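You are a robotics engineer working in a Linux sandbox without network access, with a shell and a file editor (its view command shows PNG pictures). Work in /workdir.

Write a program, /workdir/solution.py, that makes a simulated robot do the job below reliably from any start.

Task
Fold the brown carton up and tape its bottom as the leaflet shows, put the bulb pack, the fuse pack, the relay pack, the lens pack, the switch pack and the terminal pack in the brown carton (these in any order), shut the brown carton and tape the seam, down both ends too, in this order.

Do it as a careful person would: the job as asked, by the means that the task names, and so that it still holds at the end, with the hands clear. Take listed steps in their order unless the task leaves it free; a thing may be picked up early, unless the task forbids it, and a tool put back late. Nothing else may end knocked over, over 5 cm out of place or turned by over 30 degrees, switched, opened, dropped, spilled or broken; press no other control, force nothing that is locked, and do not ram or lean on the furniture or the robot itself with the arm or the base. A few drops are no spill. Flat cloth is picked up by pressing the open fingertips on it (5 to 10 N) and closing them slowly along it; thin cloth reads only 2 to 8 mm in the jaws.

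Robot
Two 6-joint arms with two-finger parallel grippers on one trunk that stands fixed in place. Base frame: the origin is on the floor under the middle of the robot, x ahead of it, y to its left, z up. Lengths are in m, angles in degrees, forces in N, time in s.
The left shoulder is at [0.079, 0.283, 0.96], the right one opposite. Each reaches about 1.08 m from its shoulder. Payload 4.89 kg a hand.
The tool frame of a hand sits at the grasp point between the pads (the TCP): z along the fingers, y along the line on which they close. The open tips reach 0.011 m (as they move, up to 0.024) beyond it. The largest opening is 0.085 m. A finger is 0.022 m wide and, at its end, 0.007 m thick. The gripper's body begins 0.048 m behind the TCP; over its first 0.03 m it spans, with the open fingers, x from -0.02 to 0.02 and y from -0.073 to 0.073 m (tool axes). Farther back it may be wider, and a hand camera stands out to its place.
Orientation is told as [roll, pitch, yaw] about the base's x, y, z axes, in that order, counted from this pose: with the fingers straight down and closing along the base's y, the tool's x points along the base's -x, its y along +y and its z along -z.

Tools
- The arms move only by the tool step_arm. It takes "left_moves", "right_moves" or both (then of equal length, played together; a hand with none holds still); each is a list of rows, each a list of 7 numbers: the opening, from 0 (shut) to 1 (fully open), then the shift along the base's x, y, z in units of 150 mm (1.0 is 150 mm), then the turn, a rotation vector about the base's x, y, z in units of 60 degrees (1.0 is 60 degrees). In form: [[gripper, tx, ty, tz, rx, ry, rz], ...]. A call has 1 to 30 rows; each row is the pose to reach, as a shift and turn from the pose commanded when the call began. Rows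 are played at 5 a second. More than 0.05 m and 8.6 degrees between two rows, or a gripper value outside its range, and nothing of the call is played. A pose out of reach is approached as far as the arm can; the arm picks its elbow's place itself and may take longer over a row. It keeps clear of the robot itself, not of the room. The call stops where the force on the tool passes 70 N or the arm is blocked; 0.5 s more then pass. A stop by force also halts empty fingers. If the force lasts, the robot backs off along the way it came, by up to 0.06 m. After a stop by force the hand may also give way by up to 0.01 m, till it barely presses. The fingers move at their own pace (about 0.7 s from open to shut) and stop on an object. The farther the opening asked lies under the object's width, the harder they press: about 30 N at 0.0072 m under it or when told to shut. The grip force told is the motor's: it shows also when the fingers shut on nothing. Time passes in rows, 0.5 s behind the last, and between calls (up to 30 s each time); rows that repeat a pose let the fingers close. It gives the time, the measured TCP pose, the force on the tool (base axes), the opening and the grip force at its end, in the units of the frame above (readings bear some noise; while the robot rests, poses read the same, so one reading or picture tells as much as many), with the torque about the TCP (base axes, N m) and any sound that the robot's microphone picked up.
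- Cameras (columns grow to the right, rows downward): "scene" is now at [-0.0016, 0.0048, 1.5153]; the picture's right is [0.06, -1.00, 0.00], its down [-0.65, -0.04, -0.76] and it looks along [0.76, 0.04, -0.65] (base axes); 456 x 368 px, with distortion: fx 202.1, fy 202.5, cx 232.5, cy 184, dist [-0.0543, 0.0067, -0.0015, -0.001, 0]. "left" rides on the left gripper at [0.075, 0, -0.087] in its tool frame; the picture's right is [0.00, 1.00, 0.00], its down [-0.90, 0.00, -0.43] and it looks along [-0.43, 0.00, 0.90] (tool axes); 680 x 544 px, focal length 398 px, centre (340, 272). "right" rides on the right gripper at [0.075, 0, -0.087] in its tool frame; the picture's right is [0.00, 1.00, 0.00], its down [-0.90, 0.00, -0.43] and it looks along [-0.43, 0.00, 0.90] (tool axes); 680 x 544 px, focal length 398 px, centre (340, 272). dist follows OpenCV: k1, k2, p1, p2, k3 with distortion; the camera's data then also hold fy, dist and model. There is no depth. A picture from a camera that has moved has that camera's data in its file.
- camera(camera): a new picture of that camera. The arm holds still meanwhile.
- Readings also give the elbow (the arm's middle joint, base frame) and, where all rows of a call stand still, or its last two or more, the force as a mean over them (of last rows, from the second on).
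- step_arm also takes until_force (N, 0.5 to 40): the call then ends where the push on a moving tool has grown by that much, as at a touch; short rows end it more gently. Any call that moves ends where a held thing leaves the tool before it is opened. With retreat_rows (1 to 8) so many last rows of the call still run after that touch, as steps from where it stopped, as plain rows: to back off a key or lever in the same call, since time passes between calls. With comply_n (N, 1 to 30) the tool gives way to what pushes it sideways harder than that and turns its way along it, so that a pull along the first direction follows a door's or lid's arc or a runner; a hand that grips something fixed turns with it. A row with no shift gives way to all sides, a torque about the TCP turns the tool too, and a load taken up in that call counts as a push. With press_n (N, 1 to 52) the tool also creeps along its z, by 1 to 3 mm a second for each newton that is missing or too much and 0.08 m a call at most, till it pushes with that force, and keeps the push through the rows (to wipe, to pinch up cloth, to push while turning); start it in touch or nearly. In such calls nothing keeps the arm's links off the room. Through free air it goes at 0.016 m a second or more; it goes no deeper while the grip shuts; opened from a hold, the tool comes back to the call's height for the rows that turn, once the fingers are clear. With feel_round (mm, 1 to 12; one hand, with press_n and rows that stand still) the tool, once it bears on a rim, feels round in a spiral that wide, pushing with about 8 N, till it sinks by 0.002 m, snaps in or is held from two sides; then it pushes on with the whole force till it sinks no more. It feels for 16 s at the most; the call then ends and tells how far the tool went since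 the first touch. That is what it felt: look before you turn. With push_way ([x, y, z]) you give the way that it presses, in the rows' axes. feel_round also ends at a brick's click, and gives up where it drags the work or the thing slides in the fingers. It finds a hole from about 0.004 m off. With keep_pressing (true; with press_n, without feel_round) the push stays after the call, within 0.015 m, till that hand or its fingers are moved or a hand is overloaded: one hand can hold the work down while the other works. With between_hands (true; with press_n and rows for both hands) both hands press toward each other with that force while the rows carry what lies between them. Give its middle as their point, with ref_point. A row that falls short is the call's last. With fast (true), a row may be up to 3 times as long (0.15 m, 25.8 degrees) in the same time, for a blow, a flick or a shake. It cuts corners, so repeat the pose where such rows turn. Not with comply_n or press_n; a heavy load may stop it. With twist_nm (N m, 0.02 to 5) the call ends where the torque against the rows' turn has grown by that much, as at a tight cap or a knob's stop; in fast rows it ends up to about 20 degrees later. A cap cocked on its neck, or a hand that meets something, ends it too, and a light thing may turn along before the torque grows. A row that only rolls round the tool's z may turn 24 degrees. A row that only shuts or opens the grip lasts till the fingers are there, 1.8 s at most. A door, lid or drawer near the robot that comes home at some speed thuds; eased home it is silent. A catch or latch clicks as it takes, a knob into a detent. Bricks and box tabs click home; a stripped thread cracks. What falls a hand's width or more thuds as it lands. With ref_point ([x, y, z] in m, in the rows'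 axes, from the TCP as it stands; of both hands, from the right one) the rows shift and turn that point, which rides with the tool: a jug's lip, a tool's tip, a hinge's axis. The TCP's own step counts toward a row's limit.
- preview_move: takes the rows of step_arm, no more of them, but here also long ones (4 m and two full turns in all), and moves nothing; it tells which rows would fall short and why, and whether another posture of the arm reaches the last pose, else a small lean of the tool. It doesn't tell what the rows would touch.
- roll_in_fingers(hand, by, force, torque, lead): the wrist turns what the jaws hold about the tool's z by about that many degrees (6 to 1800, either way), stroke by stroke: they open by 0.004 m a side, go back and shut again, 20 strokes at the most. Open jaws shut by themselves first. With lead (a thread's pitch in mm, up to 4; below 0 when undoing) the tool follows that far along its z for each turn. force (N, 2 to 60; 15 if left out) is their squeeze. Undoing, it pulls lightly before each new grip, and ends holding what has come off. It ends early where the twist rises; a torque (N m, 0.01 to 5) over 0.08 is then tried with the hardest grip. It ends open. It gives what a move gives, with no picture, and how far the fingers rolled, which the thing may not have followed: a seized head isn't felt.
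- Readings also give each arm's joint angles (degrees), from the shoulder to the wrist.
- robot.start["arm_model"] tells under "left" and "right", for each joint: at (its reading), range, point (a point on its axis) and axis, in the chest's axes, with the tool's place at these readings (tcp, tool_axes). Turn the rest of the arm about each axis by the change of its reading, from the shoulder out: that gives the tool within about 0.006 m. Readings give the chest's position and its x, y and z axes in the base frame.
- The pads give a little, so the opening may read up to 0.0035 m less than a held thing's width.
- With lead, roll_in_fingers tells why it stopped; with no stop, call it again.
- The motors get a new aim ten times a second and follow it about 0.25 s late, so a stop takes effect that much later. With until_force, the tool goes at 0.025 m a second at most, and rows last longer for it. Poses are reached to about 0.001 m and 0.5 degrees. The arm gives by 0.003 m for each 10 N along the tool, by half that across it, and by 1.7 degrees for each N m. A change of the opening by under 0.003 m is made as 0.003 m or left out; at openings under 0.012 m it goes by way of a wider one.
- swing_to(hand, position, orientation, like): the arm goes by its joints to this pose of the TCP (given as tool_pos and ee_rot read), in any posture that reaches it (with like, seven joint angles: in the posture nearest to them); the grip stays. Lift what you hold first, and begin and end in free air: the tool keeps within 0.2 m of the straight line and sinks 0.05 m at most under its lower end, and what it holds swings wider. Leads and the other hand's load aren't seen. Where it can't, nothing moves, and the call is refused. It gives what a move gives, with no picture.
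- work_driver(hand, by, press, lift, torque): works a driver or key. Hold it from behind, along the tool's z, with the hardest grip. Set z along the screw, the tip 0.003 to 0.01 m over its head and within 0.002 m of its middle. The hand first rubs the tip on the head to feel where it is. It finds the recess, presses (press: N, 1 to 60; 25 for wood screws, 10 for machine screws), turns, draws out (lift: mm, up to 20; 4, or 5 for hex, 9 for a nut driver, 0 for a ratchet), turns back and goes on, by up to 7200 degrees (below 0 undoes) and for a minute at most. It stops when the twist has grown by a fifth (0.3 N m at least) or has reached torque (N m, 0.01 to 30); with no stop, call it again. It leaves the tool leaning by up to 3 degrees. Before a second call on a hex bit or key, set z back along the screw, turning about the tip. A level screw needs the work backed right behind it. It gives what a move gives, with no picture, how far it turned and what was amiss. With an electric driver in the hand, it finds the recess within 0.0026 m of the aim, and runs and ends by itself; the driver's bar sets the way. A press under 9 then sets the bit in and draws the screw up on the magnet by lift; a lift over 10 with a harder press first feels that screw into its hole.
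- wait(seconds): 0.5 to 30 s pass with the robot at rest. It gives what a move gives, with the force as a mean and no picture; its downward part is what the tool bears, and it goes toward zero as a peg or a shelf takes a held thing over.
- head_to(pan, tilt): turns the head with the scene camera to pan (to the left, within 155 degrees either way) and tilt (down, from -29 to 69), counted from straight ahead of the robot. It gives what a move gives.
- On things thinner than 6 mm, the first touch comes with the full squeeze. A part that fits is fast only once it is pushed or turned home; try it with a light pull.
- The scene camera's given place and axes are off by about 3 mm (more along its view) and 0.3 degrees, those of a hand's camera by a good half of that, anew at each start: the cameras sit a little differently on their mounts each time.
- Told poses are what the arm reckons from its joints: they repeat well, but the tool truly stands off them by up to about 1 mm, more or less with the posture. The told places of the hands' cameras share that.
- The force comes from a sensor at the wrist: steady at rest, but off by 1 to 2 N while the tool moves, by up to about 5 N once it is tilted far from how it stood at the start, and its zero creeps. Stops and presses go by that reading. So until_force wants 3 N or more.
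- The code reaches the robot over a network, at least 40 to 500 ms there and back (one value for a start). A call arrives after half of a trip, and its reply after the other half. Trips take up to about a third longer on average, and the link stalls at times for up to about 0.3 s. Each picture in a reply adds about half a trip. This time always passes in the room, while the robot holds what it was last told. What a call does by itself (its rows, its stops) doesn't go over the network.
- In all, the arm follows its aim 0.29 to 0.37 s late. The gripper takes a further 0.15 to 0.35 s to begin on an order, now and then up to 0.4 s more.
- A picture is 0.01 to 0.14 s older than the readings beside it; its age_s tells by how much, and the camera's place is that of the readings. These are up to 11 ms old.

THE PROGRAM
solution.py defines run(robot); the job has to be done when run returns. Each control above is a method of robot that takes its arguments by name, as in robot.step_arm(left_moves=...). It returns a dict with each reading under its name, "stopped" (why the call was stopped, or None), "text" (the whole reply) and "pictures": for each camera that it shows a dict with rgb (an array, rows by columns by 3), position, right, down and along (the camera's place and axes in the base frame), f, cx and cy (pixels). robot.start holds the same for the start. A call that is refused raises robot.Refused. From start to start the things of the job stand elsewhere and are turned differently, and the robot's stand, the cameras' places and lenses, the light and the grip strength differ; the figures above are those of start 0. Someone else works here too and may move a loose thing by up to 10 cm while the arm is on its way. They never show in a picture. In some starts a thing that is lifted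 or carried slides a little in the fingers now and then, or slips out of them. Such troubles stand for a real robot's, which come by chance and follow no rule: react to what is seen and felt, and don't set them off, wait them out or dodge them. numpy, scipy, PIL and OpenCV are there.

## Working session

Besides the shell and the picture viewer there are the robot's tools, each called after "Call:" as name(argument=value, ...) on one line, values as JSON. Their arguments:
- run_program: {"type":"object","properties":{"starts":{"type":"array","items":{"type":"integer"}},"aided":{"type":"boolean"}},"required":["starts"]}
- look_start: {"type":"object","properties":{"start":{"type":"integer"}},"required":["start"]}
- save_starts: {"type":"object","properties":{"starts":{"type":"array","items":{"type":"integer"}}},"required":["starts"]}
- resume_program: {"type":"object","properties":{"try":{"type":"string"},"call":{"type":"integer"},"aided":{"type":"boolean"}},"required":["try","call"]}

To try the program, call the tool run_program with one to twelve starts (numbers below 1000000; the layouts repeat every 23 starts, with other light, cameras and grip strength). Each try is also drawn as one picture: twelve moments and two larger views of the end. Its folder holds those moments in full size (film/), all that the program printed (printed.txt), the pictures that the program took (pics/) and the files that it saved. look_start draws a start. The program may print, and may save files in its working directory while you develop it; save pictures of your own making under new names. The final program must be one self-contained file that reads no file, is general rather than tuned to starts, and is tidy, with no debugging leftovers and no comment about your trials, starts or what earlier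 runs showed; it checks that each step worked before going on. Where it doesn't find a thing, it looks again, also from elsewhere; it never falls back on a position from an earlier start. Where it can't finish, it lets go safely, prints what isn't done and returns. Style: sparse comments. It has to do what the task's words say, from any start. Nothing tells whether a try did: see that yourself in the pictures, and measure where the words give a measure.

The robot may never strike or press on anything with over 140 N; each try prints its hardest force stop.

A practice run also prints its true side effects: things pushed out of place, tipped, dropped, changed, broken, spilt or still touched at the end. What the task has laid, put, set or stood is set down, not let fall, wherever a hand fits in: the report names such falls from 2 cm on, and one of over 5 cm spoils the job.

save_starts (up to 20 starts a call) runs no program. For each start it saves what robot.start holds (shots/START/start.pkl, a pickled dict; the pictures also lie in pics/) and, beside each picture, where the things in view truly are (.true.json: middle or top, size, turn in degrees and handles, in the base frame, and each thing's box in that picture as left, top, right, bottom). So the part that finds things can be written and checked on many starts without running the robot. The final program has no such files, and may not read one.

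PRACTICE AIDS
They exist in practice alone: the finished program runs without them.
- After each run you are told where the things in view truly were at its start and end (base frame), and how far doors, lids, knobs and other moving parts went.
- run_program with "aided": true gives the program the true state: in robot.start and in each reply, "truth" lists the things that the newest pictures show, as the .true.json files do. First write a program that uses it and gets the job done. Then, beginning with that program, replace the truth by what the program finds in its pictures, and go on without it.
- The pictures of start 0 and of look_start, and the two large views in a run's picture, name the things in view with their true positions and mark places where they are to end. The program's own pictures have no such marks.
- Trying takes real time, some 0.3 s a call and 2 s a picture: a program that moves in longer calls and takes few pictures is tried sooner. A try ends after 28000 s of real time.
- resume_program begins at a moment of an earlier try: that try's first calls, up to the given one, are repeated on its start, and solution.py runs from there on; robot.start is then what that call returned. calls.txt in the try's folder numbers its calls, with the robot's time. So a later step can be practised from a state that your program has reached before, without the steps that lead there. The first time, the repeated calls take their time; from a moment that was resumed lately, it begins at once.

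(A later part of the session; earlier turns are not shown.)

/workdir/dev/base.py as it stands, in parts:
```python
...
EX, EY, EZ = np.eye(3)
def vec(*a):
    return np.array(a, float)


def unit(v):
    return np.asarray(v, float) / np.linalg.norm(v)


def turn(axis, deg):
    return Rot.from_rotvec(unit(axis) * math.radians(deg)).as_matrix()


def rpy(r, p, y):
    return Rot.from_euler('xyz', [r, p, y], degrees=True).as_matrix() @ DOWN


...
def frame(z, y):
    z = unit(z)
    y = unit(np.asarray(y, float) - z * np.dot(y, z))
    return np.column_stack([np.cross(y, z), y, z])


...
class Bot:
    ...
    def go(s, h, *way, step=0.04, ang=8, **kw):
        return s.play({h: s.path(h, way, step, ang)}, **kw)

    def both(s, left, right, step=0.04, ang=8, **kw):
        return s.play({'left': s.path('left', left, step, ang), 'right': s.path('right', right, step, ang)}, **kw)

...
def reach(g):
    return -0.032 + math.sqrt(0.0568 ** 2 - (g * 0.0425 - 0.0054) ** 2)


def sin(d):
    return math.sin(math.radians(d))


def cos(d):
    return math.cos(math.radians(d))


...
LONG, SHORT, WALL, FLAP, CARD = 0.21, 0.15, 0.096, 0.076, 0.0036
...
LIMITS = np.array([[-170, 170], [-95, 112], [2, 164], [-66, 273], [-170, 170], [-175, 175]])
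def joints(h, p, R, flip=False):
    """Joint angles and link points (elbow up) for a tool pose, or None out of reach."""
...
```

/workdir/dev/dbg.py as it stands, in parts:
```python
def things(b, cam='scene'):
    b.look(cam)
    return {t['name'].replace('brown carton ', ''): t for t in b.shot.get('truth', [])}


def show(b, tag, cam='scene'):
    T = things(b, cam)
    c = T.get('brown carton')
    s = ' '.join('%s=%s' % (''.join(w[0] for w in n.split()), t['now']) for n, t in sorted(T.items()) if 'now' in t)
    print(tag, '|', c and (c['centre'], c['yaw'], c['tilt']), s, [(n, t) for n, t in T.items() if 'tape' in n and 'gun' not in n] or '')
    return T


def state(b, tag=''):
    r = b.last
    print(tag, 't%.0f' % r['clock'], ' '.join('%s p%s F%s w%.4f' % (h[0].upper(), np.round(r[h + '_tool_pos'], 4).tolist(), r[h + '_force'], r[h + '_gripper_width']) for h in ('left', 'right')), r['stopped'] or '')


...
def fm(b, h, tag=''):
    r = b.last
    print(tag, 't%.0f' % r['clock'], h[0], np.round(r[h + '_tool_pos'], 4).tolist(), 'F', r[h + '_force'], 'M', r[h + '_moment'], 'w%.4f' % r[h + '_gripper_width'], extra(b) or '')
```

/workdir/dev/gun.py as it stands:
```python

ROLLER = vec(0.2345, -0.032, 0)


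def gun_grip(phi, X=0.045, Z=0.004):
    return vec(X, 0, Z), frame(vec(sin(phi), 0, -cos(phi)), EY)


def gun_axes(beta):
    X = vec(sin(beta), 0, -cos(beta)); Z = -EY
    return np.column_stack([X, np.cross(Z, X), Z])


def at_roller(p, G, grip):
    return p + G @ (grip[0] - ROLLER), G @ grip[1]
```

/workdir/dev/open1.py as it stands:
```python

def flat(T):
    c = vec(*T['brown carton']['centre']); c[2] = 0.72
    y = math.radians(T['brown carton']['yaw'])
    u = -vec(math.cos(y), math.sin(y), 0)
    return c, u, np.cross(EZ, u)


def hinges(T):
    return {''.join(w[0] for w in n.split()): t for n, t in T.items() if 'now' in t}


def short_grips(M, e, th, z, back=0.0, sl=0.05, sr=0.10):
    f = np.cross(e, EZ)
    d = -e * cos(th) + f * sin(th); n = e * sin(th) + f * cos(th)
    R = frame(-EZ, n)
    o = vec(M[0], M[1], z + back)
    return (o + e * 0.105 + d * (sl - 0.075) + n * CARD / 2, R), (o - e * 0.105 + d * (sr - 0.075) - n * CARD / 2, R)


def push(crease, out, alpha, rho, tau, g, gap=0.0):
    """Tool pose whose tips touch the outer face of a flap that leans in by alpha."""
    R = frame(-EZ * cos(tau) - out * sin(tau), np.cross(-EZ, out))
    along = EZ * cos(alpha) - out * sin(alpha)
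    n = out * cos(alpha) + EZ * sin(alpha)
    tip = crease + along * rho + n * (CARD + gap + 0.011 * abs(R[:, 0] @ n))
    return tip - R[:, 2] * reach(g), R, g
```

```bash
cd /workdir/dev; tail -3 ../runs/018_start0/calls.txt; python3 - <<'E'
exec(open('base.py').read()); exec(open('gun.py').read())
def ok(h,p,R):
    r=joints(h,p,R)
    if r is None: return '   --  '
    q=r[0]; m=np.minimum(q-LIMITS[:,0],LIMITS[:,1]-q)
    return 'e%3d w%3d s%3d r%4d'%(q[2],q[3],q[4],q[5])+('!' if m.min()<3 else ' ')
grip=gun_grip(45,0.0413,0.0013)
for yaw in (0,-30,30):
  Y=turn(EZ,yaw); e=Y@EX
  for top in (0.896,0.823):
    print('yaw',yaw,'top',top)
    C=vec(0.76,-0.16,top)
    for name,s,dz,bs in (('far wall',0.121,-0.05,(-45,-30,-15,0)),('far top',0.108,0.012,(-30,-15,0,30)),('near top',-0.108,0.012,(0,30,45,60)),('near wall',-0.121,-0.05,(45,60,75,90))):
        print('  %-9s'%name,' | '.join('%3d: '%be+ok('right',*at_roller(C+e*s+EZ*dz,Y@gun_axes(be),grip)) for be in bs))
E
```

```text
60 94.8 s camera
61 115.5 s wait
62 115.6 s camera
yaw 0 top 0.896
  far wall  -45:    --   | -30:    --   | -15:    --   |   0: e 29 w 83 s 45 r  85 
  far top   -30:    --   | -15:    --   |   0: e 23 w 75 s 45 r  85  |  30: e 84 w137 s 43 r  84 
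  near top    0: e 84 w 98 s 45 r  83  |  30: e119 w142 s 42 r  82  |  45: e135 w170 s 39 r  81  |  60: e147 w206 s 37 r  82 
  near wall  45: e141 w183 s 39 r  81  |  60: e151 w224 s 36 r  81  |  75: e152 w271 s 33 r  84! |  90: e142 w-57 s 31 r  90 
yaw 0 top 0.823
  far wall  -45:    --   | -30:    --   | -15:    --   |   0: e 39 w 93 s 45 r  85 
  far top   -30:    --   | -15:    --   |   0: e 37 w 87 s 45 r  85  |  30: e 89 w147 s 43 r  84 
  near top    0: e 91 w108 s 45 r  83  |  30: e125 w155 s 42 r  82  |  45: e140 w185 s 39 r  81  |  60: e149 w226 s 37 r  82 
  near wall  45: e144 w200 s 39 r  81  |  60: e150 w243 s 36 r  81  |  75: e146 w282 s 33 r  84! |  90: e134 w-53 s 31 r  90 
yaw -30 top 0.896
  far wall  -45:    --   | -30:    --   | -15: e 46 w103 s 43 r 118  |   0: e 68 w127 s 49 r 120 
  far top   -30:    --   | -15: e 43 w 96 s 43 r 118  |   0: e 65 w121 s 49 r 120  |  30: e 96 w165 s 64 r 118 
  near top    0: e 98 w139 s 52 r 130  |  30: e117 w174 s 75 r 129  |  45: e124 w194 s 88 r 124  |  60: e128 w217 s101 r 116 
  near wall  45: e128 w206 s 90 r 125  |  60: e129 w228 s102 r 117  |  75: e126 w249 s112 r 105  |  90: e118 w268 s116 r  90 
yaw -30 top 0.823
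  far wall  -45:    --   | -30: e 20 w 80 s 38 r 115  | -15: e 52 w111 s 43 r 118  |   0: e 73 w136 s 49 r 120 
  far top   -30: e 19 w 75 s 38 r 115  | -15: e 51 w106 s 43 r 118  |   0: e 71 w130 s 49 r 120  |  30: e100 w175 s 64 r 118 
  near top    0: e104 w150 s 52 r 130  |  30: e122 w187 s 75 r 129  |  45: e128 w207 s 88 r 124  |  60: e129 w229 s101 r 116 
  near wall  45: e129 w218 s 90 r 125  |  60: e128 w239 s102 r 117  |  75: e122 w257 s112 r 105  |  90: e112 w273 s116 r  90!
yaw 30 top 0.896
  far wall  -45:    --   | -30:    --   | -15:    --   |   0:    --  
  far top   -30:    --   | -15:    --   |   0:    --   |  30: e 60 w 88 s 38 r  39 
  near top    0: e 55 w 59 s 54 r  45  |  30: e 95 w 81 s 41 r  20  |  45: e109 w 84 s 34 r   2  |  60: e119 w 80 s 27 r -21 
  near wall  45: e116 w 92 s 34 r   0  |  60: e125 w 88 s 28 r -24  |  75: e129 w 78 s 25 r -55  |  90: e127 w 65 s 24 r -90 
yaw 30 top 0.823
  far wall  -45:    --   | -30:    --   | -15:    --   |   0:    --  
  far top   -30:    --   | -15:    --   |   0:    --   |  30: e 67 w 97 s 38 r  39 
  near top    0: e 65 w 69 s 54 r  45  |  30: e102 w 92 s 41 r  20  |  45: e115 w 96 s 34 r   2  |  60: e125 w 93 s 27 r -21 
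  near wall  45: e121 w104 s 34 r   0  |  60: e129 w101 s 28 r -24  |  75: e131 w 91 s 25 r -55  |  90: e126 w 76 s 24 r -90 
```

```bash
cd /workdir/dev; sed -n 15,26p ../runs/017_start0/calls.txt; cat > e17.py <<'E'

def run(robot):
    b = Bot(robot)
    z = 0.964 - 0.034 + reach(0)
    for top, hold in ((90, 0), (90, 60), (100, 0), (110, 0), (120, 0)):
        T = things(b, 'right'); T.update(things(b, 'left'))
        H = hinges(T)
        M = (vec(*H['lbf']['pivot']) + vec(*H['rbf']['pivot'])) / 2
        e = unit(vec(*H['lbf']['pivot']) - vec(*H['rbf']['pivot']))
        th = H['lw']['now']
        print('rest', th)
        L, R = short_grips(M, e, th, z, 0.08)
        b.both([(*L, 0.3)], [(*R, 0.3)])
        L, R = short_grips(M, e, th, z)
        b.both([L], [R], step=0.015)
        b.both([(None, None, 0)] * 3, [(None, None, 0)] * 3)
        G = [short_grips(M, e, t, z + 0.004) for t in np.linspace(th, top, int(abs(top - th) / 6) + 2)]
        b.both([g[0] for g in G], [g[1] for g in G], step=0.02)
        for i in range(max(1, hold // 30)):
            r = robot.wait(seconds=30 if hold else 0.5)
            print('at', top, hold, r['left_force'], r['left_moment'], r['right_force'], r['right_moment'])
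        show(b, 'held', 'left')
        b.both([(None, None, 0.8)] * 4, [(None, None, 0.8)] * 4)
        b.both([(b.cmd['left'][0] + EZ * 0.08,)], [(b.cmd['right'][0] + EZ * 0.08,)])
    show(b, 'free', 'left')
E
./mk open1.py e17.py
```

```text
15 35.1 s step_arm
16 35.2 s camera
17 35.4 s camera
18 40.0 s step_arm
19 40.2 s camera
20 40.4 s camera
21 42.4 s step_arm
22 44.4 s step_arm
23 44.5 s camera
24 46.6 s step_arm
25 48.8 s step_arm
26 48.9 s camera
```

Call:
resume_program(try="016_start0", call=16, aided=true)

```text
start 0: the program ran to its end; ended at 161 s after 52 calls; force stops 0; side effects: none; picture: runs/019_start0/film.png
truly, at the start (base frame, m): brown carton middle [0.843, -0.094, 0.722], turned -97.0 degrees; bulb pack middle [0.807, 0.234, 0.742], turned -99.0 degrees; brown carton inside top [0.802, -0.089, 0.798], turned -97.0 degrees; fuse pack middle [0.79, 0.15, 0.742], turned -104.0 degrees; relay pack middle [0.885, 0.219, 0.742], turned -100.0 degrees; lens pack middle [0.869, 0.135, 0.742], turned -97.0 degrees; switch pack middle [0.964, 0.204, 0.742], turned -103.0 degrees; terminal pack middle [0.947, 0.12, 0.742], turned -101.0 degrees; brown carton back bottom flap middle [0.74, -0.232, 0.731], turned to 0.0 degrees (shut 90.0, open 0.0); brown carton right bottom flap middle [0.74, -0.263, 0.724], turned to -0.0 degrees (shut 90.0, open 0.0); brown carton front bottom flap middle [0.758, -0.083, 0.722], turned to 0.0 degrees (shut 90.0, open 0.0); brown carton left bottom flap middle [0.765, -0.054, 0.728], turned to 0.0 degrees (shut 90.0, open 0.0); brown carton back wall middle [0.826, -0.242, 0.731], turned to 178.0 degrees (shut 90.0, open 0.0); green packing tray middle [0.877, 0.177, 0.726],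 turned -101.0 degrees; brown carton left wall middle [0.847, -0.064, 0.728], turned to 2.0 degrees (shut 90.0, open 0.0); brown carton back top flap middle [0.911, -0.253, 0.731], turned to 0.0 degrees (shut 90.0, open 0.0)
truly, at the end (base frame, m): brown carton middle [0.766, -0.177, 0.844], turned -37.0 degrees; bulb pack middle [0.807, 0.234, 0.742], turned -99.0 degrees; brown carton inside top [0.813, -0.115, 0.886], turned -37.0 degrees; fuse pack middle [0.79, 0.15, 0.742], turned -104.0 degrees; lens pack middle [0.869, 0.135, 0.742], turned -97.0 degrees; switch pack middle [0.964, 0.204, 0.742], turned -103.0 degrees; terminal pack middle [0.947, 0.12, 0.742], turned -101.0 degrees; brown carton right bottom flap middle [0.919, -0.206, 0.926], turned to 0.5 degrees (shut 90.0, open 0.0); brown carton back bottom flap middle [0.905, -0.105, 0.93], turned to -3.9 degrees (shut 90.0, open 0.0); brown carton left bottom flap middle [0.75, -0.077, 0.926], turned to -0.4 degrees (shut 90.0, open 0.0); brown carton right wall middle [0.919, -0.207, 0.844], turned to 63.4 degrees (shut 90.0, open 0.0); brown carton front bottom flap middle [0.767, -0.176, 0.93], turned to 0.5 degrees (shut 90.0, open 0.0); brown carton back wall middle [0.903, -0.107, 0.844], turned to 116.6 degrees (shut 90.0, open 0.0); brown carton left wall middle [0.75, -0.077, 0.844], turned to 63.4 degrees (shut 90.0, open 0.0); brown carton right top flap middle [0.919, -0.207, 0.762], turned to -0.0 degrees (shut 90.0, open 0.0); brown carton back top flap middle [0.903, -0.107, 0.758], turned to 0.3 degrees (shut 90.0, open 0.0)
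truly, parts that move: brown carton back bottom flap turns from 90 (shut) to 0 (open) degrees: 0 at the start, -3.9 to 0 on the way, -3.9 at the end; brown carton right bottom flap turns from 90 (shut) to 0 (open) degrees: -0 at the start, -0.3 to 1.4 on the way, 0.5 at the end; brown carton front bottom flap turns from 90 (shut) to 0 (open) degrees: 0 at the start, 0 to 0.5 on the way, 0.5 at the end; brown carton left bottom flap turns from 90 (shut) to 0 (open) degrees: 0 at the start, -1 to 1.5 on the way, -0.4 at the end; brown carton back wall turns from 90 (shut) to 0 (open) degrees: 178 at the start, 80.9 to 178 on the way, 116.6 at the end; brown carton left wall turns from 90 (shut) to 0 (open) degrees: 2 at the start, 2 to 99.1 on the way, 63.4 at the end; brown carton back top flap turns from 90 (shut) to 0 (open) degrees: 0 at the start, 0 to 0.3 on the way, 0.3 at the end; brown carton right wall turns from 90 (shut) to 0 (open) degrees: 30.5 at the start, 30.5 to 99.1 on the way, 63.4 at the end
30.5
at 90 0 [-0.6, 0.8, -1.1] [0.02, -0.08, -0.07] [0.7, -0.7, 0.1] [-0.04, 0.1, -0.05]
held | ([0.684, -0.157, 0.848], -91.0, 90) bbf=-3.9 bw=90.5 fbf=0.5 lbf=0.2 lw=89.5 rbf=0.4 rtf=-0.0 rw=89.5 
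rest 55.1
at 90 60 [-1.3, 0.0, -0.8] [-0.04, -0.06, -0.07] [1.3, 0.1, -0.7] [0.03, 0.06, -0.1]
at 90 60 [-1.3, 0.0, -1.0] [-0.02, -0.06, -0.08] [0.8, -0.2, -0.9] [0.08, 0.02, -0.09]
held | ([0.688, -0.172, 0.848], -81.0, 90) bbf=-3.9 bw=90.8 fbf=0.5 lbf=-0.2 ltf=-0.5 lw=89.2 rbf=0.4 rw=89.2 
rest 58.5
at 100 0 [-1.6, 0.4, -0.8] [0.09, -0.09, -0.05] [0.9, -0.3, -0.8] [-0.08, 0.02, -0.07]
held | ([0.74, -0.205, 0.847], -60.0, 90) bbf=-3.9 bw=81.0 fbf=0.5 lbf=0.5 ltf=-0.5 lw=99.0 rbf=0.1 rw=99.0 
rest 63.4
SHORT ['right hand out of reach, approached as far as the arm can: row 1 (row 1: joint 3 at its end (1 is at the shoulder); short by 0.008 m and 1.0 degrees)']
SHORT ['right hand out of reach, approached as far as the arm can: row 3 (row 3: joint 3 at its end (1 is at the shoulder); short by 0.014 m and 1.0 degrees)']
SHORT ['right hand out of reach, approached as far as the arm can: row 2 (row 2: joint 3 at its end (1 is at the shoulder); short by 0.017 m and 2.0 degrees)']
at 110 0 [-0.8, 0.2, -0.1] [-0.01, -0.12, 0.0] [0.4, -0.1, 0.0] [-0.02, 0.08, 0.01]
held | ([0.766, -0.177, 0.844], -37.0, 90) bbf=-3.9 bw=116.6 fbf=0.5 lbf=-0.4 lw=63.4 rbf=0.5 rtf=-0.0 rw=63.4 
SHORT ['right hand out of reach, approached as far as the arm can: row 1 (row 1: joint 3 at its end (1 is at the shoulder); short by 0.031 m and 0.0 degrees)']
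rest 63.4
SHORT ['right hand out of reach, approached as far as the arm can: row 1 (row 1: joint 3 at its end (1 is at the shoulder); short by 0.02 m and 2.0 degrees)']
SHORT ['right hand out of reach, approached as far as the arm can: row 2 (row 2: joint 3 at its end (1 is at the shoulder); short by 0.013 m and 1.0 degrees)']
SHORT ['right hand out of reach, approached as far as the arm can: row 1 (row 1: joint 3 at its end (1 is at the shoulder); short by 0.008 m and 1.0 degrees)']
at 120 0 [-0.4, -0.1, -0.5] [0.02, -0.07, 0.0] [0.2, -0.5, 0.0] [0.05, 0.05, 0.01]
held | ([0.766, -0.177, 0.844], -37.0, 90) bbf=-3.9 bw=116.6 fbf=0.5 lbf=-0.4 lw=63.4 rbf=0.5 rtf=-0.0 rw=63.4 
SHORT ['right hand out of reach, approached as far as the arm can: row 1 (row 1: joint 3 at its end (1 is at the shoulder); short by 0.031 m and 0.0 degrees)']
free | ([0.766, -0.177, 0.844], -37.0, 90) bbf=-3.9 bw=116.6 fbf=0.5 lbf=-0.4 lw=63.4 rbf=0.5 rtf=-0.0 rw=63.4
```

```bash
cd /workdir/dev; cat >> open1.py <<'E'


def touch(point, n, R, g, gap=0.0):
    """Tool pose that sets the fingertips' nearest corner on the plane through point with outer normal n."""
    half = 0.011 * abs(R[:, 0] @ n) + (g * 0.0425 + 0.007) * abs(R[:, 1] @ n)
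    return point + n * (half + gap) - R[:, 2] * reach(g), R, g


def on_flap(crease, out, alpha, rho, R, g, gap=0.0):
    along = EZ * cos(alpha) - out * sin(alpha)
    n = out * cos(alpha) + EZ * sin(alpha)
    return touch(crease + along * rho + n * CARD, n, R, g, gap)


def up(w, dz):
    return (w[0] + EZ * dz,) + tuple(w[1:])


def check(h, *ways):
    for w in ways:
        r = joints(h, w[0], w[1])
        if r is None or (r[0] < LIMITS[:, 0]).any() or (r[0] > LIMITS[:, 1]).any():
            print('BAD', h, w[0].round(3), r and r[0].round())
E
cat > e18.py <<'E'

def run(robot):
    b = Bot(robot)
    M = vec(0.76, -0.157, 0)
    z = 0.968 - 0.03 + reach(0)
    def front(M, yaw):
        Y = turn(EZ, yaw)
        return M - Y @ EY * 0.0768 + EZ * z, frame(-EZ, -Y @ EY)
    b.go('left', (vec(0.7, 0.2, 1.1), rpy(0, -20, 0)))
    w = front(M, -90)
    b.go('right', (*up(w, 0.08), 0.4), w, (None, None, 0), (None,), (None,)); state(b, 'pinch')
    C = vec(0.78, -0.13, 0)
    b.go('right', *[up(front(M + (C - M) * t, -90 + 45 * t), 0.001) for t in np.linspace(0, 1, 10)], front(C, -45), (None, None, 0.4), (None,), (None,), up(front(C, -45), 0.08))
    show(b, 'turned', 'right')
    e, f = unit(vec(1, -1, 0)), unit(vec(1, 1, 0))
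    top = C + EZ * 0.892
    g = 0.0
    zl = -EZ * cos(30) + e * sin(30)
    zl = zl * cos(10) - f * sin(10)
    RL = frame(zl, np.cross(zl, f))
    zr = -EZ * cos(20) + f * sin(20)
    RR = frame(zr, np.cross(zr, -f))
    L = lambda al, gap=0: on_flap(top + f * 0.075, f, al, 0.05, RL, g, gap)
    R = lambda al, gap=0: on_flap(top - f * 0.075, -f, al, 0.05, RR, g, gap)
    check('left', up(L(0, 0.02), 0.06), L(0), L(90)); check('right', up(R(0, 0.02), 0.06), R(0), R(90))
    b.both([up(L(0, 0.02), 0.06), L(0, 0.02)], [up(R(0, 0.02), 0.06), R(0, 0.02)])
    def fold(a0, a1):
        als = np.linspace(a0, a1, int(abs(a1 - a0) / 8) + 2)
        b.both([L(al) for al in als], [R(al) for al in als], step=0.02); state(b, 'to %d' % a1)
        show(b, '   ', 'left')
    fold(0, 60); fold(60, 90); fold(90, 100); fold(100, 110); fold(110, 30)
    b.both([up(L(30), 0.06)], [up(R(30), 0.06)])
    show(b, 'free', 'left')
E
./mk open1.py e18.py
```

```text
(no output)
```

Call:
resume_program(try="018_start0", call=60, aided=true)

```text
start 0: the program ran to its end; ended at 120 s after 17 calls; force stops 5, the hardest at 117 N; side effects: post carton back bottom is still touched; post carton front bottom is still touched; picture: runs/020_start0/film.png
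truly, at the start (base frame, m): brown carton middle [0.843, -0.094, 0.722], turned -97.0 degrees; bulb pack middle [0.807, 0.234, 0.742], turned -99.0 degrees; brown carton inside top [0.802, -0.089, 0.798], turned -97.0 degrees; fuse pack middle [0.79, 0.15, 0.742], turned -104.0 degrees; relay pack middle [0.885, 0.219, 0.742], turned -100.0 degrees; lens pack middle [0.869, 0.135, 0.742], turned -97.0 degrees; switch pack middle [0.964, 0.204, 0.742], turned -103.0 degrees; terminal pack middle [0.947, 0.12, 0.742], turned -101.0 degrees; brown carton back bottom flap middle [0.74, -0.232, 0.731], turned to 0.0 degrees (shut 90.0, open 0.0); brown carton right bottom flap middle [0.74, -0.263, 0.724], turned to -0.0 degrees (shut 90.0, open 0.0); brown carton front bottom flap middle [0.758, -0.083, 0.722], turned to 0.0 degrees (shut 90.0, open 0.0); brown carton left bottom flap middle [0.765, -0.054, 0.728], turned to 0.0 degrees (shut 90.0, open 0.0); brown carton back wall middle [0.826, -0.242, 0.731], turned to 178.0 degrees (shut 90.0, open 0.0); green packing tray middle [0.877, 0.177, 0.726], turned -101.0 degrees; brown carton left wall middle [0.847, -0.064, 0.728], turned to 2.0 degrees (shut 90.0, open 0.0); brown carton back top flap middle [0.911, -0.253, 0.731], turned to 0.0 degrees (shut 90.0, open 0.0)
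truly, at the end (base frame, m): brown carton middle [0.724, -0.184, 0.922], turned -46.0 degrees; bulb pack middle [0.807, 0.234, 0.742], turned -99.0 degrees; fuse pack middle [0.79, 0.15, 0.742], turned -104.0 degrees; relay pack middle [0.885, 0.219, 0.742], turned -100.0 degrees; lens pack middle [0.869, 0.135, 0.742], turned -97.0 degrees; switch pack middle [0.964, 0.204, 0.742], turned -103.0 degrees; terminal pack middle [0.947, 0.12, 0.742], turned -101.0 degrees; brown carton front bottom flap middle [0.737, -0.175, 1.007], turned to 8.8 degrees (shut 90.0, open 0.0); brown carton back bottom flap middle [0.838, -0.077, 0.991], turned to 9.0 degrees (shut 90.0, open 0.0); brown carton left bottom flap middle [0.735, -0.077, 0.972], turned to 71.5 degrees (shut 90.0, open 0.0); brown carton back wall middle [0.833, -0.077, 0.905], turned to 90.1 degrees (shut 90.0, open 0.0); brown carton right bottom flap middle [0.833, -0.179, 0.967], turned to 71.6 degrees (shut 90.0, open 0.0); brown carton left wall middle [0.704, -0.054, 0.917], turned to 89.9 degrees (shut 90.0, open 0.0); brown carton right wall middle [0.853, -0.207, 0.91], turned to 89.9 degrees (shut 90.0, open 0.0); brown carton front top flap middle [0.714, -0.189, 0.837], turned to -1.3 degrees (shut 90.0, open 0.0); brown carton back top flap middle [0.823, -0.083, 0.819], turned to 1.0 degrees (shut 90.0, open 0.0)
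truly, parts that move: brown carton back bottom flap turns from 90 (shut) to 0 (open) degrees: 0 at the start, -3.9 to 9 on the way, 9 at the end; brown carton right bottom flap turns from 90 (shut) to 0 (open) degrees: -0 at the start, -0 to 134.9 on the way, 71.6 at the end; brown carton front bottom flap turns from 90 (shut) to 0 (open) degrees: 0 at the start, 0 to 8.8 on the way, 8.8 at the end; brown carton left bottom flap turns from 90 (shut) to 0 (open) degrees: 0 at the start, 0 to 133 on the way, 71.5 at the end; brown carton back wall turns from 90 (shut) to 0 (open) degrees: 178 at the start, 90 to 178 on the way, 90.1 at the end; brown carton left wall turns from 90 (shut) to 0 (open) degrees: 2 at the start, 2 to 90 on the way, 89.9 at the end; brown carton back top flap turns from 90 (shut) to 0 (open) degrees: 0 at the start, 0 to 4.3 on the way, 1 at the end; brown carton right wall turns from 90 (shut) to 0 (open) degrees: 90 at the start, 87.3 to 90 on the way, 89.9 at the end
pinch t102 L p[0.7003, 0.2003, 1.0999] F[0.4, 0.3, 0.4] w0.0339 R p[0.6832, -0.157, 0.9624] F[0.5, 0.1, 0.0] w0.0035 
turned | ([0.725, -0.185, 0.844], -45.0, 90) bbf=-3.9 bw=92.7 fbf=-0.0 ftf=1.1 lbf=70.1 lw=87.3 rbf=71.0 rw=87.3 
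to 60 t113 L p[0.8328, -0.0534, 0.9635] F[4.3, 4.1, 1.1] w0.0000 R p[0.7254, -0.1889, 0.9659] F[-4.6, -4.8, -0.4] w0.0000 stopped in row 8 (right hand): the force on the tool passed its limit at 89 N (the readings are from after the stop); the commanded pose is now the measured one
    | ([0.733, -0.181, 0.844], -45.0, 90) bbf=8.1 btf=1.3 bw=90.1 fbf=8.0 lbf=70.6 lw=89.9 rbf=71.1 rw=89.9 
to 90 t114 L p[0.8387, -0.0469, 0.963] F[14.3, 14.0, -0.1] w0.0000 R p[0.7325, -0.182, 0.9644] F[-16.8, -13.8, 12.6] w0.0000 stopped in row 4 (right hand): the force on the tool passed its limit at 84 N (the readings are from after the stop); the commanded pose is now the measured one
    | ([0.738, -0.177, 0.844], -45.0, 90) bbf=8.2 btf=4.3 bw=90.1 fbf=8.3 lbf=70.8 lw=89.9 rbf=71.2 rw=89.9 
to 100 t116 L p[0.8398, -0.0475, 0.9638] F[4.8, 6.7, 2.3] w0.0000 R p[0.7341, -0.1848, 0.9578] F[-5.7, -6.0, -1.7] w0.0000 stopped in row 4 (right hand): the force on the tool passed its limit at 96 N (the readings are from after the stop); the commanded pose is now the measured one
    | ([0.741, -0.176, 0.848], -45.0, 92) bbf=8.2 bw=90.1 fbf=8.1 ftf=-0.3 lbf=71.0 lw=89.9 rbf=71.2 rw=89.9 
to 110 t117 L p[0.8424, -0.0437, 0.9634] F[4.1, 3.9, 2.1] w0.0000 R p[0.7378, -0.1819, 0.9538] F[-4.3, -4.4, 0.3] w0.0000 stopped in row 4 (right hand): the force on the tool passed its limit at 84 N (the readings are from after the stop); the commanded pose is now the measured one
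    | ([0.747, -0.172, 0.844], -45.0, 90) bbf=8.2 bw=90.1 fbf=8.3 ftf=-1.0 lbf=71.1 lw=89.9 rbf=71.3 rw=89.9 
to 30 t119 L p[0.8465, -0.0403, 0.9632] F[4.6, 5.2, 3.1] w0.0000 R p[0.7424, -0.1807, 0.9457] F[-5.6, -4.8, -0.5] w0.0000 stopped in row 4 (right hand): the force on the tool passed its limit at 117 N (the readings are from after the stop); the commanded pose is now the measured one
    | ([0.751, -0.17, 0.847], -44.0, 91) bbf=8.3 bw=90.1 fbf=8.2 ftf=-1.3 lbf=71.3 lw=89.9 rbf=71.4 rw=89.9 
free | ([0.723, -0.184, 0.922], -46.0, 97) bbf=9.0 bw=90.1 fbf=8.8 ftf=-1.3 lbf=71.5 lw=89.9 rbf=71.6 rw=89.9
```

```bash
cd /workdir/dev; sed -n 60,67p ../runs/020_start0/calls.txt; cat > e19.py <<'E'

def run(robot):
    b = Bot(robot)
    C = vec(0.779, -0.131, 0)
    e, f = unit(vec(1, -1, 0)), unit(vec(1, 1, 0))
    top = C + EZ * 0.892
    # right holds both short flaps
    zh = -EZ * cos(10) + f * sin(10)
    RH = frame(zh, np.cross(zh, -f))
    H = lambda dz: touch(top - f * 0.022 + EZ * dz, EZ, RH, 1.0)
    check('right', H(0.1), H(-0.005))
    b.go('right', H(0.12), H(0.04)); show(b, 'above', 'right')
    b.go('right', H(-0.006), step=0.01); state(b, 'hold'); show(b, '   ', 'right')
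    zl = -EZ * cos(30) + e * sin(30)
    zl = zl * cos(25) - f * sin(25)
    RL = frame(zl, np.cross(zl, f))
    L = lambda al, gap=0: on_flap(top + f * 0.075 - e * 0.01, f, al, 0.055 - 0.015 * max(0, al - 45) / 45, RL, 0, gap)
    check('left', up(L(0, 0.02), 0.06), L(0), L(90))
    b.go('left', up(L(0, 0.03), 0.08), L(0, 0.02))
    def fold(h, W, a0, a1):
        als = np.linspace(a0, a1, int(abs(a1 - a0) / 8) + 2)
        b.go(h, *[W(al) for al in als], step=0.02, until_force=25); state(b, 'to %d' % a1)
        show(b, '   ', 'right')
    fold('left', L, 0, 30); fold('left', L, 30, 60); fold('left', L, 60, 92)
    b.go('right', H(0.12))
    zr = -EZ * cos(25) + f * sin(25)
    RR = frame(zr, np.cross(zr, -f))
    R = lambda al, gap=0: on_flap(top - f * 0.075 + e * 0.03, -f, al, 0.055 - 0.015 * max(0, al - 45) / 45, RR, 0, gap)
    b.go('right', up(R(0, 0.02), 0.08), R(0, 0.02)); show(b, 'ready', 'right')
    fold('right', R, 0, 45); fold('right', R, 45, 92); fold('right', R, 92, 98)
    b.go('left', L(60), L(30), up(L(30), 0.06)); show(b, 'left off', 'right')
    b.go('right', R(60), R(30), up(R(30), 0.06)); show(b, 'free', 'right')
E
./mk open1.py e19.py
```

```text
60 94.8 s camera
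61 98.0 s step_arm
62 101.6 s step_arm
63 106.0 s step_arm
64 106.2 s camera
65 110.8 s step_arm
66 112.9 s step_arm
67 113.1 s camera
```

Call:
resume_program(try="020_start0", call=64, aided=true)

```text
start 0: the program ran to its end; ended at 140 s after 24 calls; force stops 0; side effects: none; picture: runs/021_start0/film.png
truly, at the start (base frame, m): brown carton middle [0.843, -0.094, 0.722], turned -97.0 degrees; bulb pack middle [0.807, 0.234, 0.742], turned -99.0 degrees; brown carton inside top [0.802, -0.089, 0.798], turned -97.0 degrees; fuse pack middle [0.79, 0.15, 0.742], turned -104.0 degrees; relay pack middle [0.885, 0.219, 0.742], turned -100.0 degrees; lens pack middle [0.869, 0.135, 0.742], turned -97.0 degrees; switch pack middle [0.964, 0.204, 0.742], turned -103.0 degrees; terminal pack middle [0.947, 0.12, 0.742], turned -101.0 degrees; brown carton back bottom flap middle [0.74, -0.232, 0.731], turned to 0.0 degrees (shut 90.0, open 0.0); brown carton right bottom flap middle [0.74, -0.263, 0.724], turned to -0.0 degrees (shut 90.0, open 0.0); brown carton front bottom flap middle [0.758, -0.083, 0.722], turned to 0.0 degrees (shut 90.0, open 0.0); brown carton left bottom flap middle [0.765, -0.054, 0.728], turned to 0.0 degrees (shut 90.0, open 0.0); brown carton back wall middle [0.826, -0.242, 0.731], turned to 178.0 degrees (shut 90.0, open 0.0); green packing tray middle [0.877, 0.177, 0.726], turned -101.0 degrees; brown carton left wall middle [0.847, -0.064, 0.728], turned to 2.0 degrees (shut 90.0, open 0.0); brown carton back top flap middle [0.911, -0.253, 0.731], turned to 0.0 degrees (shut 90.0, open 0.0)
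truly, at the end (base frame, m): brown carton middle [0.693, -0.232, 0.844], turned -46.0 degrees; bulb pack middle [0.807, 0.234, 0.742], turned -99.0 degrees; brown carton inside top [0.748, -0.179, 0.886], turned -46.0 degrees; fuse pack middle [0.79, 0.15, 0.742], turned -104.0 degrees; relay pack middle [0.885, 0.219, 0.742], turned -100.0 degrees; lens pack middle [0.869, 0.135, 0.742], turned -97.0 degrees; switch pack middle [0.964, 0.204, 0.742], turned -103.0 degrees; terminal pack middle [0.947, 0.12, 0.742], turned -101.0 degrees; brown carton back bottom flap middle [0.807, -0.131, 0.93], turned to 1.3 degrees (shut 90.0, open 0.0); brown carton front bottom flap middle [0.693, -0.232, 0.93], turned to 0.2 degrees (shut 90.0, open 0.0); brown carton right bottom flap middle [0.8, -0.23, 0.896], turned to 78.2 degrees (shut 90.0, open 0.0); brown carton left bottom flap middle [0.7, -0.131, 0.901], turned to 70.1 degrees (shut 90.0, open 0.0); brown carton back wall middle [0.808, -0.13, 0.844], turned to 92.4 degrees (shut 90.0, open 0.0); brown carton right wall middle [0.824, -0.258, 0.844], turned to 87.6 degrees (shut 90.0, open 0.0); brown carton left wall middle [0.676, -0.104, 0.844], turned to 87.6 degrees (shut 90.0, open 0.0); brown carton back top flap middle [0.808, -0.129, 0.758], turned to -1.4 degrees (shut 90.0, open 0.0)
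truly, parts that move: brown carton back bottom flap turns from 90 (shut) to 0 (open) degrees: 0 at the start, -3.9 to 8.3 on the way, 1.3 at the end; brown carton right bottom flap turns from 90 (shut) to 0 (open) degrees: -0 at the start, -0 to 93.6 on the way, 78.2 at the end; brown carton front bottom flap turns from 90 (shut) to 0 (open) degrees: 0 at the start, -0.1 to 4.9 on the way, 0.2 at the end; brown carton left bottom flap turns from 90 (shut) to 0 (open) degrees: 0 at the start, 0 to 93.8 on the way, 70.1 at the end; brown carton back wall turns from 90 (shut) to 0 (open) degrees: 178 at the start, 90.4 to 178 on the way, 92.4 at the end; brown carton left wall turns from 90 (shut) to 0 (open) degrees: 2 at the start, 2 to 89.6 on the way, 87.6 at the end; brown carton back top flap turns from 90 (shut) to 0 (open) degrees: 0 at the start, -1.9 to 0 on the way, -1.4 at the end; brown carton right wall turns from 90 (shut) to 0 (open) degrees: 89.6 at the start, 87.3 to 89.6 on the way, 87.6 at the end
above | ([0.725, -0.185, 0.844], -45.0, 90) bbf=-3.9 bw=92.7 fbf=-0.0 ftf=1.1 lbf=70.1 lw=87.3 rbf=71.0 rw=87.3 
hold t112 L p[0.7002, 0.2003, 1.1] F[0.7, 0.2, 0.1] w0.0339 R p[0.7622, -0.148, 0.9001] F[-0.4, 0.3, 1.8] w0.0851 
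    | ([0.725, -0.185, 0.844], -45.0, 90) bbf=-3.9 bw=92.6 fbf=-0.1 ftf=1.1 lbf=92.4 lw=87.4 rbf=92.6 rw=87.4 
to 30 t120 L p[0.8126, -0.0668, 0.9664] F[3.5, 3.4, 1.5] w0.0000 R p[0.7619, -0.1483, 0.9001] F[-1.4, -1.0, 2.3] w0.0851 
    | ([0.713, -0.2, 0.844], -44.0, 89) bbf=8.3 bw=92.6 fbf=-0.1 ftf=5.8 lbf=93.8 lw=87.4 rbf=93.6 rw=87.4 
to 60 t122 L p[0.7971, -0.0824, 0.9448] F[3.1, 4.1, 2.5] w0.0000 R p[0.7618, -0.1483, 0.8999] F[-1.8, -0.9, 1.5] w0.0851 
    | ([0.7, -0.224, 0.844], -41.0, 90) bbf=7.7 btf=-0.8 bw=92.6 fbf=2.4 lbf=92.9 lw=87.4 rbf=92.6 rw=87.4 
to 92 t124 L p[0.7968, -0.0831, 0.9231] F[3.7, 3.9, 3.1] w0.0000 R p[0.7618, -0.1484, 0.9001] F[-1.9, -1.6, 1.8] w0.0851 
    | ([0.697, -0.227, 0.844], -41.0, 90) bbf=5.0 btf=-1.9 bw=92.6 fbf=4.9 lbf=92.5 lw=87.4 rbf=92.4 rw=87.4 
ready | ([0.693, -0.232, 0.844], -41.0, 89) bbf=1.3 btf=-1.5 bw=92.4 fbf=0.2 lbf=70.1 lw=87.6 rbf=78.2 rw=87.6 
to 45 t132 L p[0.7964, -0.0837, 0.9208] F[1.1, 0.7, -0.5] w0.0000 R p[0.7632, -0.1888, 0.9584] F[-1.1, 0.1, -2.5] w0.0000 
    | ([0.693, -0.232, 0.844], -46.0, 90) bbf=1.3 btf=-1.4 bw=92.4 fbf=0.2 lbf=70.1 lw=87.6 rbf=78.2 rw=87.6 
to 92 t135 L p[0.7964, -0.0837, 0.9209] F[1.1, 0.6, -0.3] w0.0000 R p[0.7675, -0.1845, 0.9216] F[-1.1, -0.1, -2.4] w0.0000 
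    | ([0.693, -0.232, 0.844], -46.0, 90) bbf=1.3 btf=-1.4 bw=92.4 fbf=0.2 lbf=70.1 lw=87.6 rbf=78.2 rw=87.6 
to 98 t136 L p[0.7964, -0.0837, 0.9209] F[1.0, 0.4, -0.5] w0.0000 R p[0.7666, -0.1855, 0.9185] F[-1.1, 0.1, -2.2] w0.0000 
    | ([0.693, -0.232, 0.844], -46.0, 90) bbf=1.3 btf=-1.4 bw=92.4 fbf=0.2 lbf=70.1 lw=87.6 rbf=78.2 rw=87.6 
left off | ([0.693, -0.232, 0.844], -46.0, 90) bbf=1.3 btf=-1.4 bw=92.4 fbf=0.2 lbf=70.1 lw=87.6 rbf=78.2 rw=87.6 
free | ([0.693, -0.232, 0.844], -46.0, 90) bbf=1.3 btf=-1.4 bw=92.4 fbf=0.2 lbf=70.1 lw=87.6 rbf=78.2 rw=87.6
```

```bash
cd /workdir/dev; cat > e20.py <<'E'

def run(robot):
    b = Bot(robot)
    C = vec(0.779, -0.131, 0)
    e, f = unit(vec(1, -1, 0)), unit(vec(1, 1, 0))
    top = C + EZ * 0.892
    lean = 60
    def pinch(al, back=0.0):
        along = EZ * cos(al) - f * sin(al); n = f * cos(al) + EZ * sin(al)
        R = frame(e * sin(lean) - along * cos(lean), n)
        return top + f * 0.075 + n * CARD / 2 + along * 0.046 - e * 0.078 - R[:, 2] * (reach(0) + back), R
    print(pinch(0)[1].round(2))
    check('left', pinch(0, 0.07), pinch(0), pinch(60), pinch(60, 0.06))
    b.go('left', (*up(pinch(0, 0.09), 0.08), 0.3), pinch(0, 0.07)); show(b, 'before', 'left')
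    b.go('left', pinch(0), (None, None, 0), (None,), (None,), step=0.02); state(b, 'pinch'); show(b, '   ', 'left')
    zh = -EZ * cos(10) + f * sin(10)
    RH = frame(zh, np.cross(zh, -f))
    H = lambda dz: touch(top - f * 0.022 + EZ * dz, EZ, RH, 1.0)
    b.go('right', H(0.12), H(0.04), H(-0.006), step=0.02); state(b, 'hold'); show(b, '   ', 'right')
    for als in ((8, 16, 24, 30), (38, 46, 54, 60)):
        b.go('left', *[pinch(al) for al in als]); fm(b, 'left', 'roll'); show(b, '   ', 'right')
    b.go('right', H(0.12))
    zr = -EZ * cos(25) + f * sin(25)
    RR = frame(zr, np.cross(zr, -f))
    R = lambda al, gap=0: on_flap(top - f * 0.075 + e * 0.05, -f, al, 0.055 - 0.015 * max(0, al - 45) / 45, RR, 0, gap)
    b.go('right', up(R(0, 0.02), 0.08), R(0, 0.02)); show(b, 'ready', 'right')
    def fold(h, W, a0, a1):
        als = np.linspace(a0, a1, int(abs(a1 - a0) / 8) + 2)
        b.go(h, *[W(al) for al in als], step=0.02, until_force=25); state(b, 'to %d' % a1)
        show(b, '   ', 'right')
    fold('right', R, 0, 45); fold('right', R, 45, 92); fold('right', R, 92, 98)
    b.go('left', pinch(50), pinch(42), pinch(35), (None, None, 0.25), (None,), pinch(35, 0.07)); show(b, 'left off', 'right'); show(b, 'left off', 'left')
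    zl = -EZ * cos(35) + e * sin(35)
    RL = frame(zl, f)
    g = 0.8
    def L(al, gap=0):
        rho = 0.055 - 0.015 * max(0, al - 45) / 45
        along = EZ * cos(al) - f * sin(al); n = f * cos(al) + EZ * sin(al)
        tip = top + f * 0.075 - e * 0.04 + along * rho + n * (CARD + gap)
        return tip - f * (g * 0.0425) + EZ * 0.011 * sin(35) - RL[:, 2] * reach(g), RL, g
    b.go('left', up(pinch(35, 0.07), 0.08), up(L(30, 0.015), 0.06), L(30, 0.015)); show(b, 'ready', 'left')
    fold('left', L, 30, 60); fold('left', L, 60, 90); fold('left', L, 90, 96)
    b.go('right', R(60), up(R(60), 0.1)); state(b, 'held'); show(b, 'held', 'right'); show(b, 'held', 'left')
E
./mk open1.py e20.py
```

```text
(no output)
```

Call:
resume_program(try="020_start0", call=64, aided=true)

```text
start 0: the program ran to its end; ended at 147 s after 33 calls; force stops 0; side effects: post carton back bottom is still touched; post carton front bottom is still touched; picture: runs/022_start0/film.png
truly, at the start (base frame, m): brown carton middle [0.843, -0.094, 0.722], turned -97.0 degrees; bulb pack middle [0.807, 0.234, 0.742], turned -99.0 degrees; brown carton inside top [0.802, -0.089, 0.798], turned -97.0 degrees; fuse pack middle [0.79, 0.15, 0.742], turned -104.0 degrees; relay pack middle [0.885, 0.219, 0.742], turned -100.0 degrees; lens pack middle [0.869, 0.135, 0.742], turned -97.0 degrees; switch pack middle [0.964, 0.204, 0.742], turned -103.0 degrees; terminal pack middle [0.947, 0.12, 0.742], turned -101.0 degrees; brown carton back bottom flap middle [0.74, -0.232, 0.731], turned to 0.0 degrees (shut 90.0, open 0.0); brown carton right bottom flap middle [0.74, -0.263, 0.724], turned to -0.0 degrees (shut 90.0, open 0.0); brown carton front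 bottom flap middle [0.758, -0.083, 0.722], turned to 0.0 degrees (shut 90.0, open 0.0); brown carton left bottom flap middle [0.765, -0.054, 0.728], turned to 0.0 degrees (shut 90.0, open 0.0); brown carton back wall middle [0.826, -0.242, 0.731], turned to 178.0 degrees (shut 90.0, open 0.0); green packing tray middle [0.877, 0.177, 0.726], turned -101.0 degrees; brown carton left wall middle [0.847, -0.064, 0.728], turned to 2.0 degrees (shut 90.0, open 0.0); brown carton back top flap middle [0.911, -0.253, 0.731], turned to 0.0 degrees (shut 90.0, open 0.0)
truly, at the end (base frame, m): brown carton middle [0.73, -0.189, 0.844], turned -44.0 degrees; bulb pack middle [0.807, 0.234, 0.742], turned -99.0 degrees; brown carton inside top [0.783, -0.133, 0.886], turned -44.0 degrees; fuse pack middle [0.79, 0.15, 0.742], turned -104.0 degrees; relay pack middle [0.885, 0.219, 0.742], turned -100.0 degrees; lens pack middle [0.869, 0.135, 0.742], turned -97.0 degrees; switch pack middle [0.964, 0.204, 0.742], turned -103.0 degrees; terminal pack middle [0.947, 0.12, 0.742], turned -101.0 degrees; brown carton left bottom flap middle [0.735, -0.087, 0.888], turned to 89.5 degrees (shut 90.0, open 0.0); brown carton back bottom flap middle [0.813, -0.107, 0.896], turned to 83.4 degrees (shut 90.0, open 0.0); brown carton front bottom flap middle [0.757, -0.161, 0.894], turned to 86.5 degrees (shut 90.0, open 0.0); brown carton left wall middle [0.708, -0.06, 0.844], turned to 88.6 degrees (shut 90.0, open 0.0); brown carton back wall middle [0.839, -0.08, 0.844], turned to 91.4 degrees (shut 90.0, open 0.0); brown carton right bottom flap middle [0.835, -0.181, 0.889], turned to 89.4 degrees (shut 90.0, open 0.0); brown carton left top flap middle [0.707, -0.06, 0.761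], turned to -0.5 degrees (shut 90.0, open 0.0); brown carton right wall middle [0.862, -0.208, 0.844], turned to 88.6 degrees (shut 90.0, open 0.0)
truly, parts that move: brown carton back bottom flap turns from 90 (shut) to 0 (open) degrees: 0 at the start, -3.9 to 83.6 on the way, 83.4 at the end; brown carton right bottom flap turns from 90 (shut) to 0 (open) degrees: -0 at the start, -0 to 93.3 on the way, 89.4 at the end; brown carton front bottom flap turns from 90 (shut) to 0 (open) degrees: 0 at the start, 0 to 87.3 on the way, 86.5 at the end; brown carton left bottom flap turns from 90 (shut) to 0 (open) degrees: 0 at the start, 0 to 93.5 on the way, 89.5 at the end; brown carton back wall turns from 90 (shut) to 0 (open) degrees: 178 at the start, 90.4 to 178 on the way, 91.4 at the end; brown carton left wall turns from 90 (shut) to 0 (open) degrees: 2 at the start, 2 to 89.6 on the way, 88.6 at the end; brown carton back top flap turns from 90 (shut) to 0 (open) degrees: 0 at the start, 0 to 0.4 on the way, 0.4 at the end; brown carton right wall turns from 90 (shut) to 0 (open) degrees: 89.6 at the start, 87.3 to 89.6 on the way, 88.6 at the end
-45.0, 90) bbf=28.2 bw=92.4 fbf=-0.0 ftf=0.1 lbf=93.5 ltf=-0.5 lw=87.6 rbf=93.3 rw=87.6 
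roll t121 l [0.7265, -0.0426, 0.9228] F [2.6, 2.6, 1.0] M [-0.27, 0.27, -0.26] w0.0035 
    | ([0.723, -0.187, 0.844], -45.0, 90) bbf=58.4 bw=92.6 fbf=-0.0 ftf=0.6 lbf=93.2 ltf=-0.5 lw=87.4 rbf=93.0 rw=87.4 
ready | ([0.724, -0.187, 0.844], -45.0, 90) bbf=58.7 bw=92.6 fbf=-0.0 ftf=0.7 lbf=86.1 ltf=-0.5 lw=87.4 rbf=88.9 rw=87.4 
to 45 t128 L p[0.7274, -0.0401, 0.9221] F[3.3, 6.2, -0.3] w0.0035 R p[0.7777, -0.2043, 0.9599] F[-2.9, -4.8, 1.0] w0.0000 
    | ([0.734, -0.186, 0.844], -42.0, 90) bbf=59.4 bw=91.7 fbf=37.0 ftf=0.4 lbf=87.6 ltf=-0.5 lw=88.3 rbf=88.6 rw=88.3 
to 92 t131 L p[0.7262, -0.0433, 0.9225] F[2.0, -0.2, 0.5] w0.0035 R p[0.7831, -0.1974, 0.9274] F[0.3, 2.0, 7.9] w0.0000 
    | ([0.73, -0.189, 0.844], -43.0, 90) bbf=58.7 bw=91.7 fbf=76.8 lbf=89.2 ltf=-0.5 lw=88.3 rbf=88.6 rw=88.3 
to 98 t132 L p[0.7261, -0.0433, 0.9225] F[1.5, -1.0, 0.9] w0.0035 R p[0.7823, -0.1985, 0.9244] F[0.8, 2.6, 7.1] w0.0000 
    | ([0.73, -0.19, 0.844], -43.0, 90) bbf=58.6 bw=91.5 fbf=81.8 lbf=89.4 ltf=-0.5 lw=88.5 rbf=89.0 rw=88.5 
left off | ([0.73, -0.19, 0.844], -44.0, 90) bbf=33.1 bw=91.4 fbf=84.1 ftf=5.1 lbf=89.4 lw=88.6 rbf=89.2 rw=88.6 
left off | ([0.73, -0.19, 0.844], -44.0, 90) bbf=33.1 bw=91.4 fbf=84.1 ftf=5.1 lbf=89.4 lw=88.6 rbf=89.2 rw=88.6 
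ready | ([0.73, -0.19, 0.844], -44.0, 90) bbf=33.1 bw=91.4 fbf=84.5 ftf=5.0 lbf=89.5 lw=88.6 rbf=89.2 rw=88.6 
to 60 t141 L p[0.7433, -0.096, 0.9427] F[2.3, 1.2, 4.5] w0.0685 R p[0.7818, -0.1994, 0.9227] F[0.0, 0.3, 4.9] w0.0000 
    | ([0.73, -0.19, 0.844], -44.0, 90) bbf=54.6 bw=91.4 fbf=84.5 ftf=5.1 lbf=89.5 lw=88.6 rbf=89.2 rw=88.6 
to 90 t144 L p[0.7445, -0.0955, 0.9189] F[3.7, -1.6, 6.4] w0.0691 R p[0.7818, -0.1994, 0.9227] F[0.1, 0.1, 4.9] w0.0000 
    | ([0.73, -0.19, 0.844], -44.0, 90) bbf=80.2 bw=91.4 fbf=84.5 lbf=89.5 ltf=-0.5 lw=88.6 rbf=89.3 rw=88.6 
to 96 t145 L p[0.7451, -0.0954, 0.9158] F[1.3, -1.3, 8.1] w0.0694 R p[0.7822, -0.1991, 0.9215] F[0.9, 0.5, 2.4] w0.0000 
    | ([0.73, -0.19, 0.844], -44.0, 90) bbf=83.6 bw=91.4 fbf=87.3 lbf=89.6 ltf=-0.5 lw=88.6 rbf=89.5 rw=88.6 
held t147 L p[0.7458, -0.0943, 0.9162] F[2.5, -0.6, 8.4] w0.0691 R p[0.7824, -0.1974, 1.0429] F[-0.8, 0.1, -2.7] w0.0000 
held | ([0.73, -0.189, 0.844], -44.0, 90) bbf=83.4 bw=91.4 fbf=86.5 lbf=89.5 ltf=-0.5 lw=88.6 rbf=89.4 rw=88.6 
held | ([0.73, -0.189, 0.844], -44.0, 90) bbf=83.4 bw=91.4 fbf=86.5 lbf=89.5 ltf=-0.5 lw=88.6 rbf=89.4 rw=88.6
```

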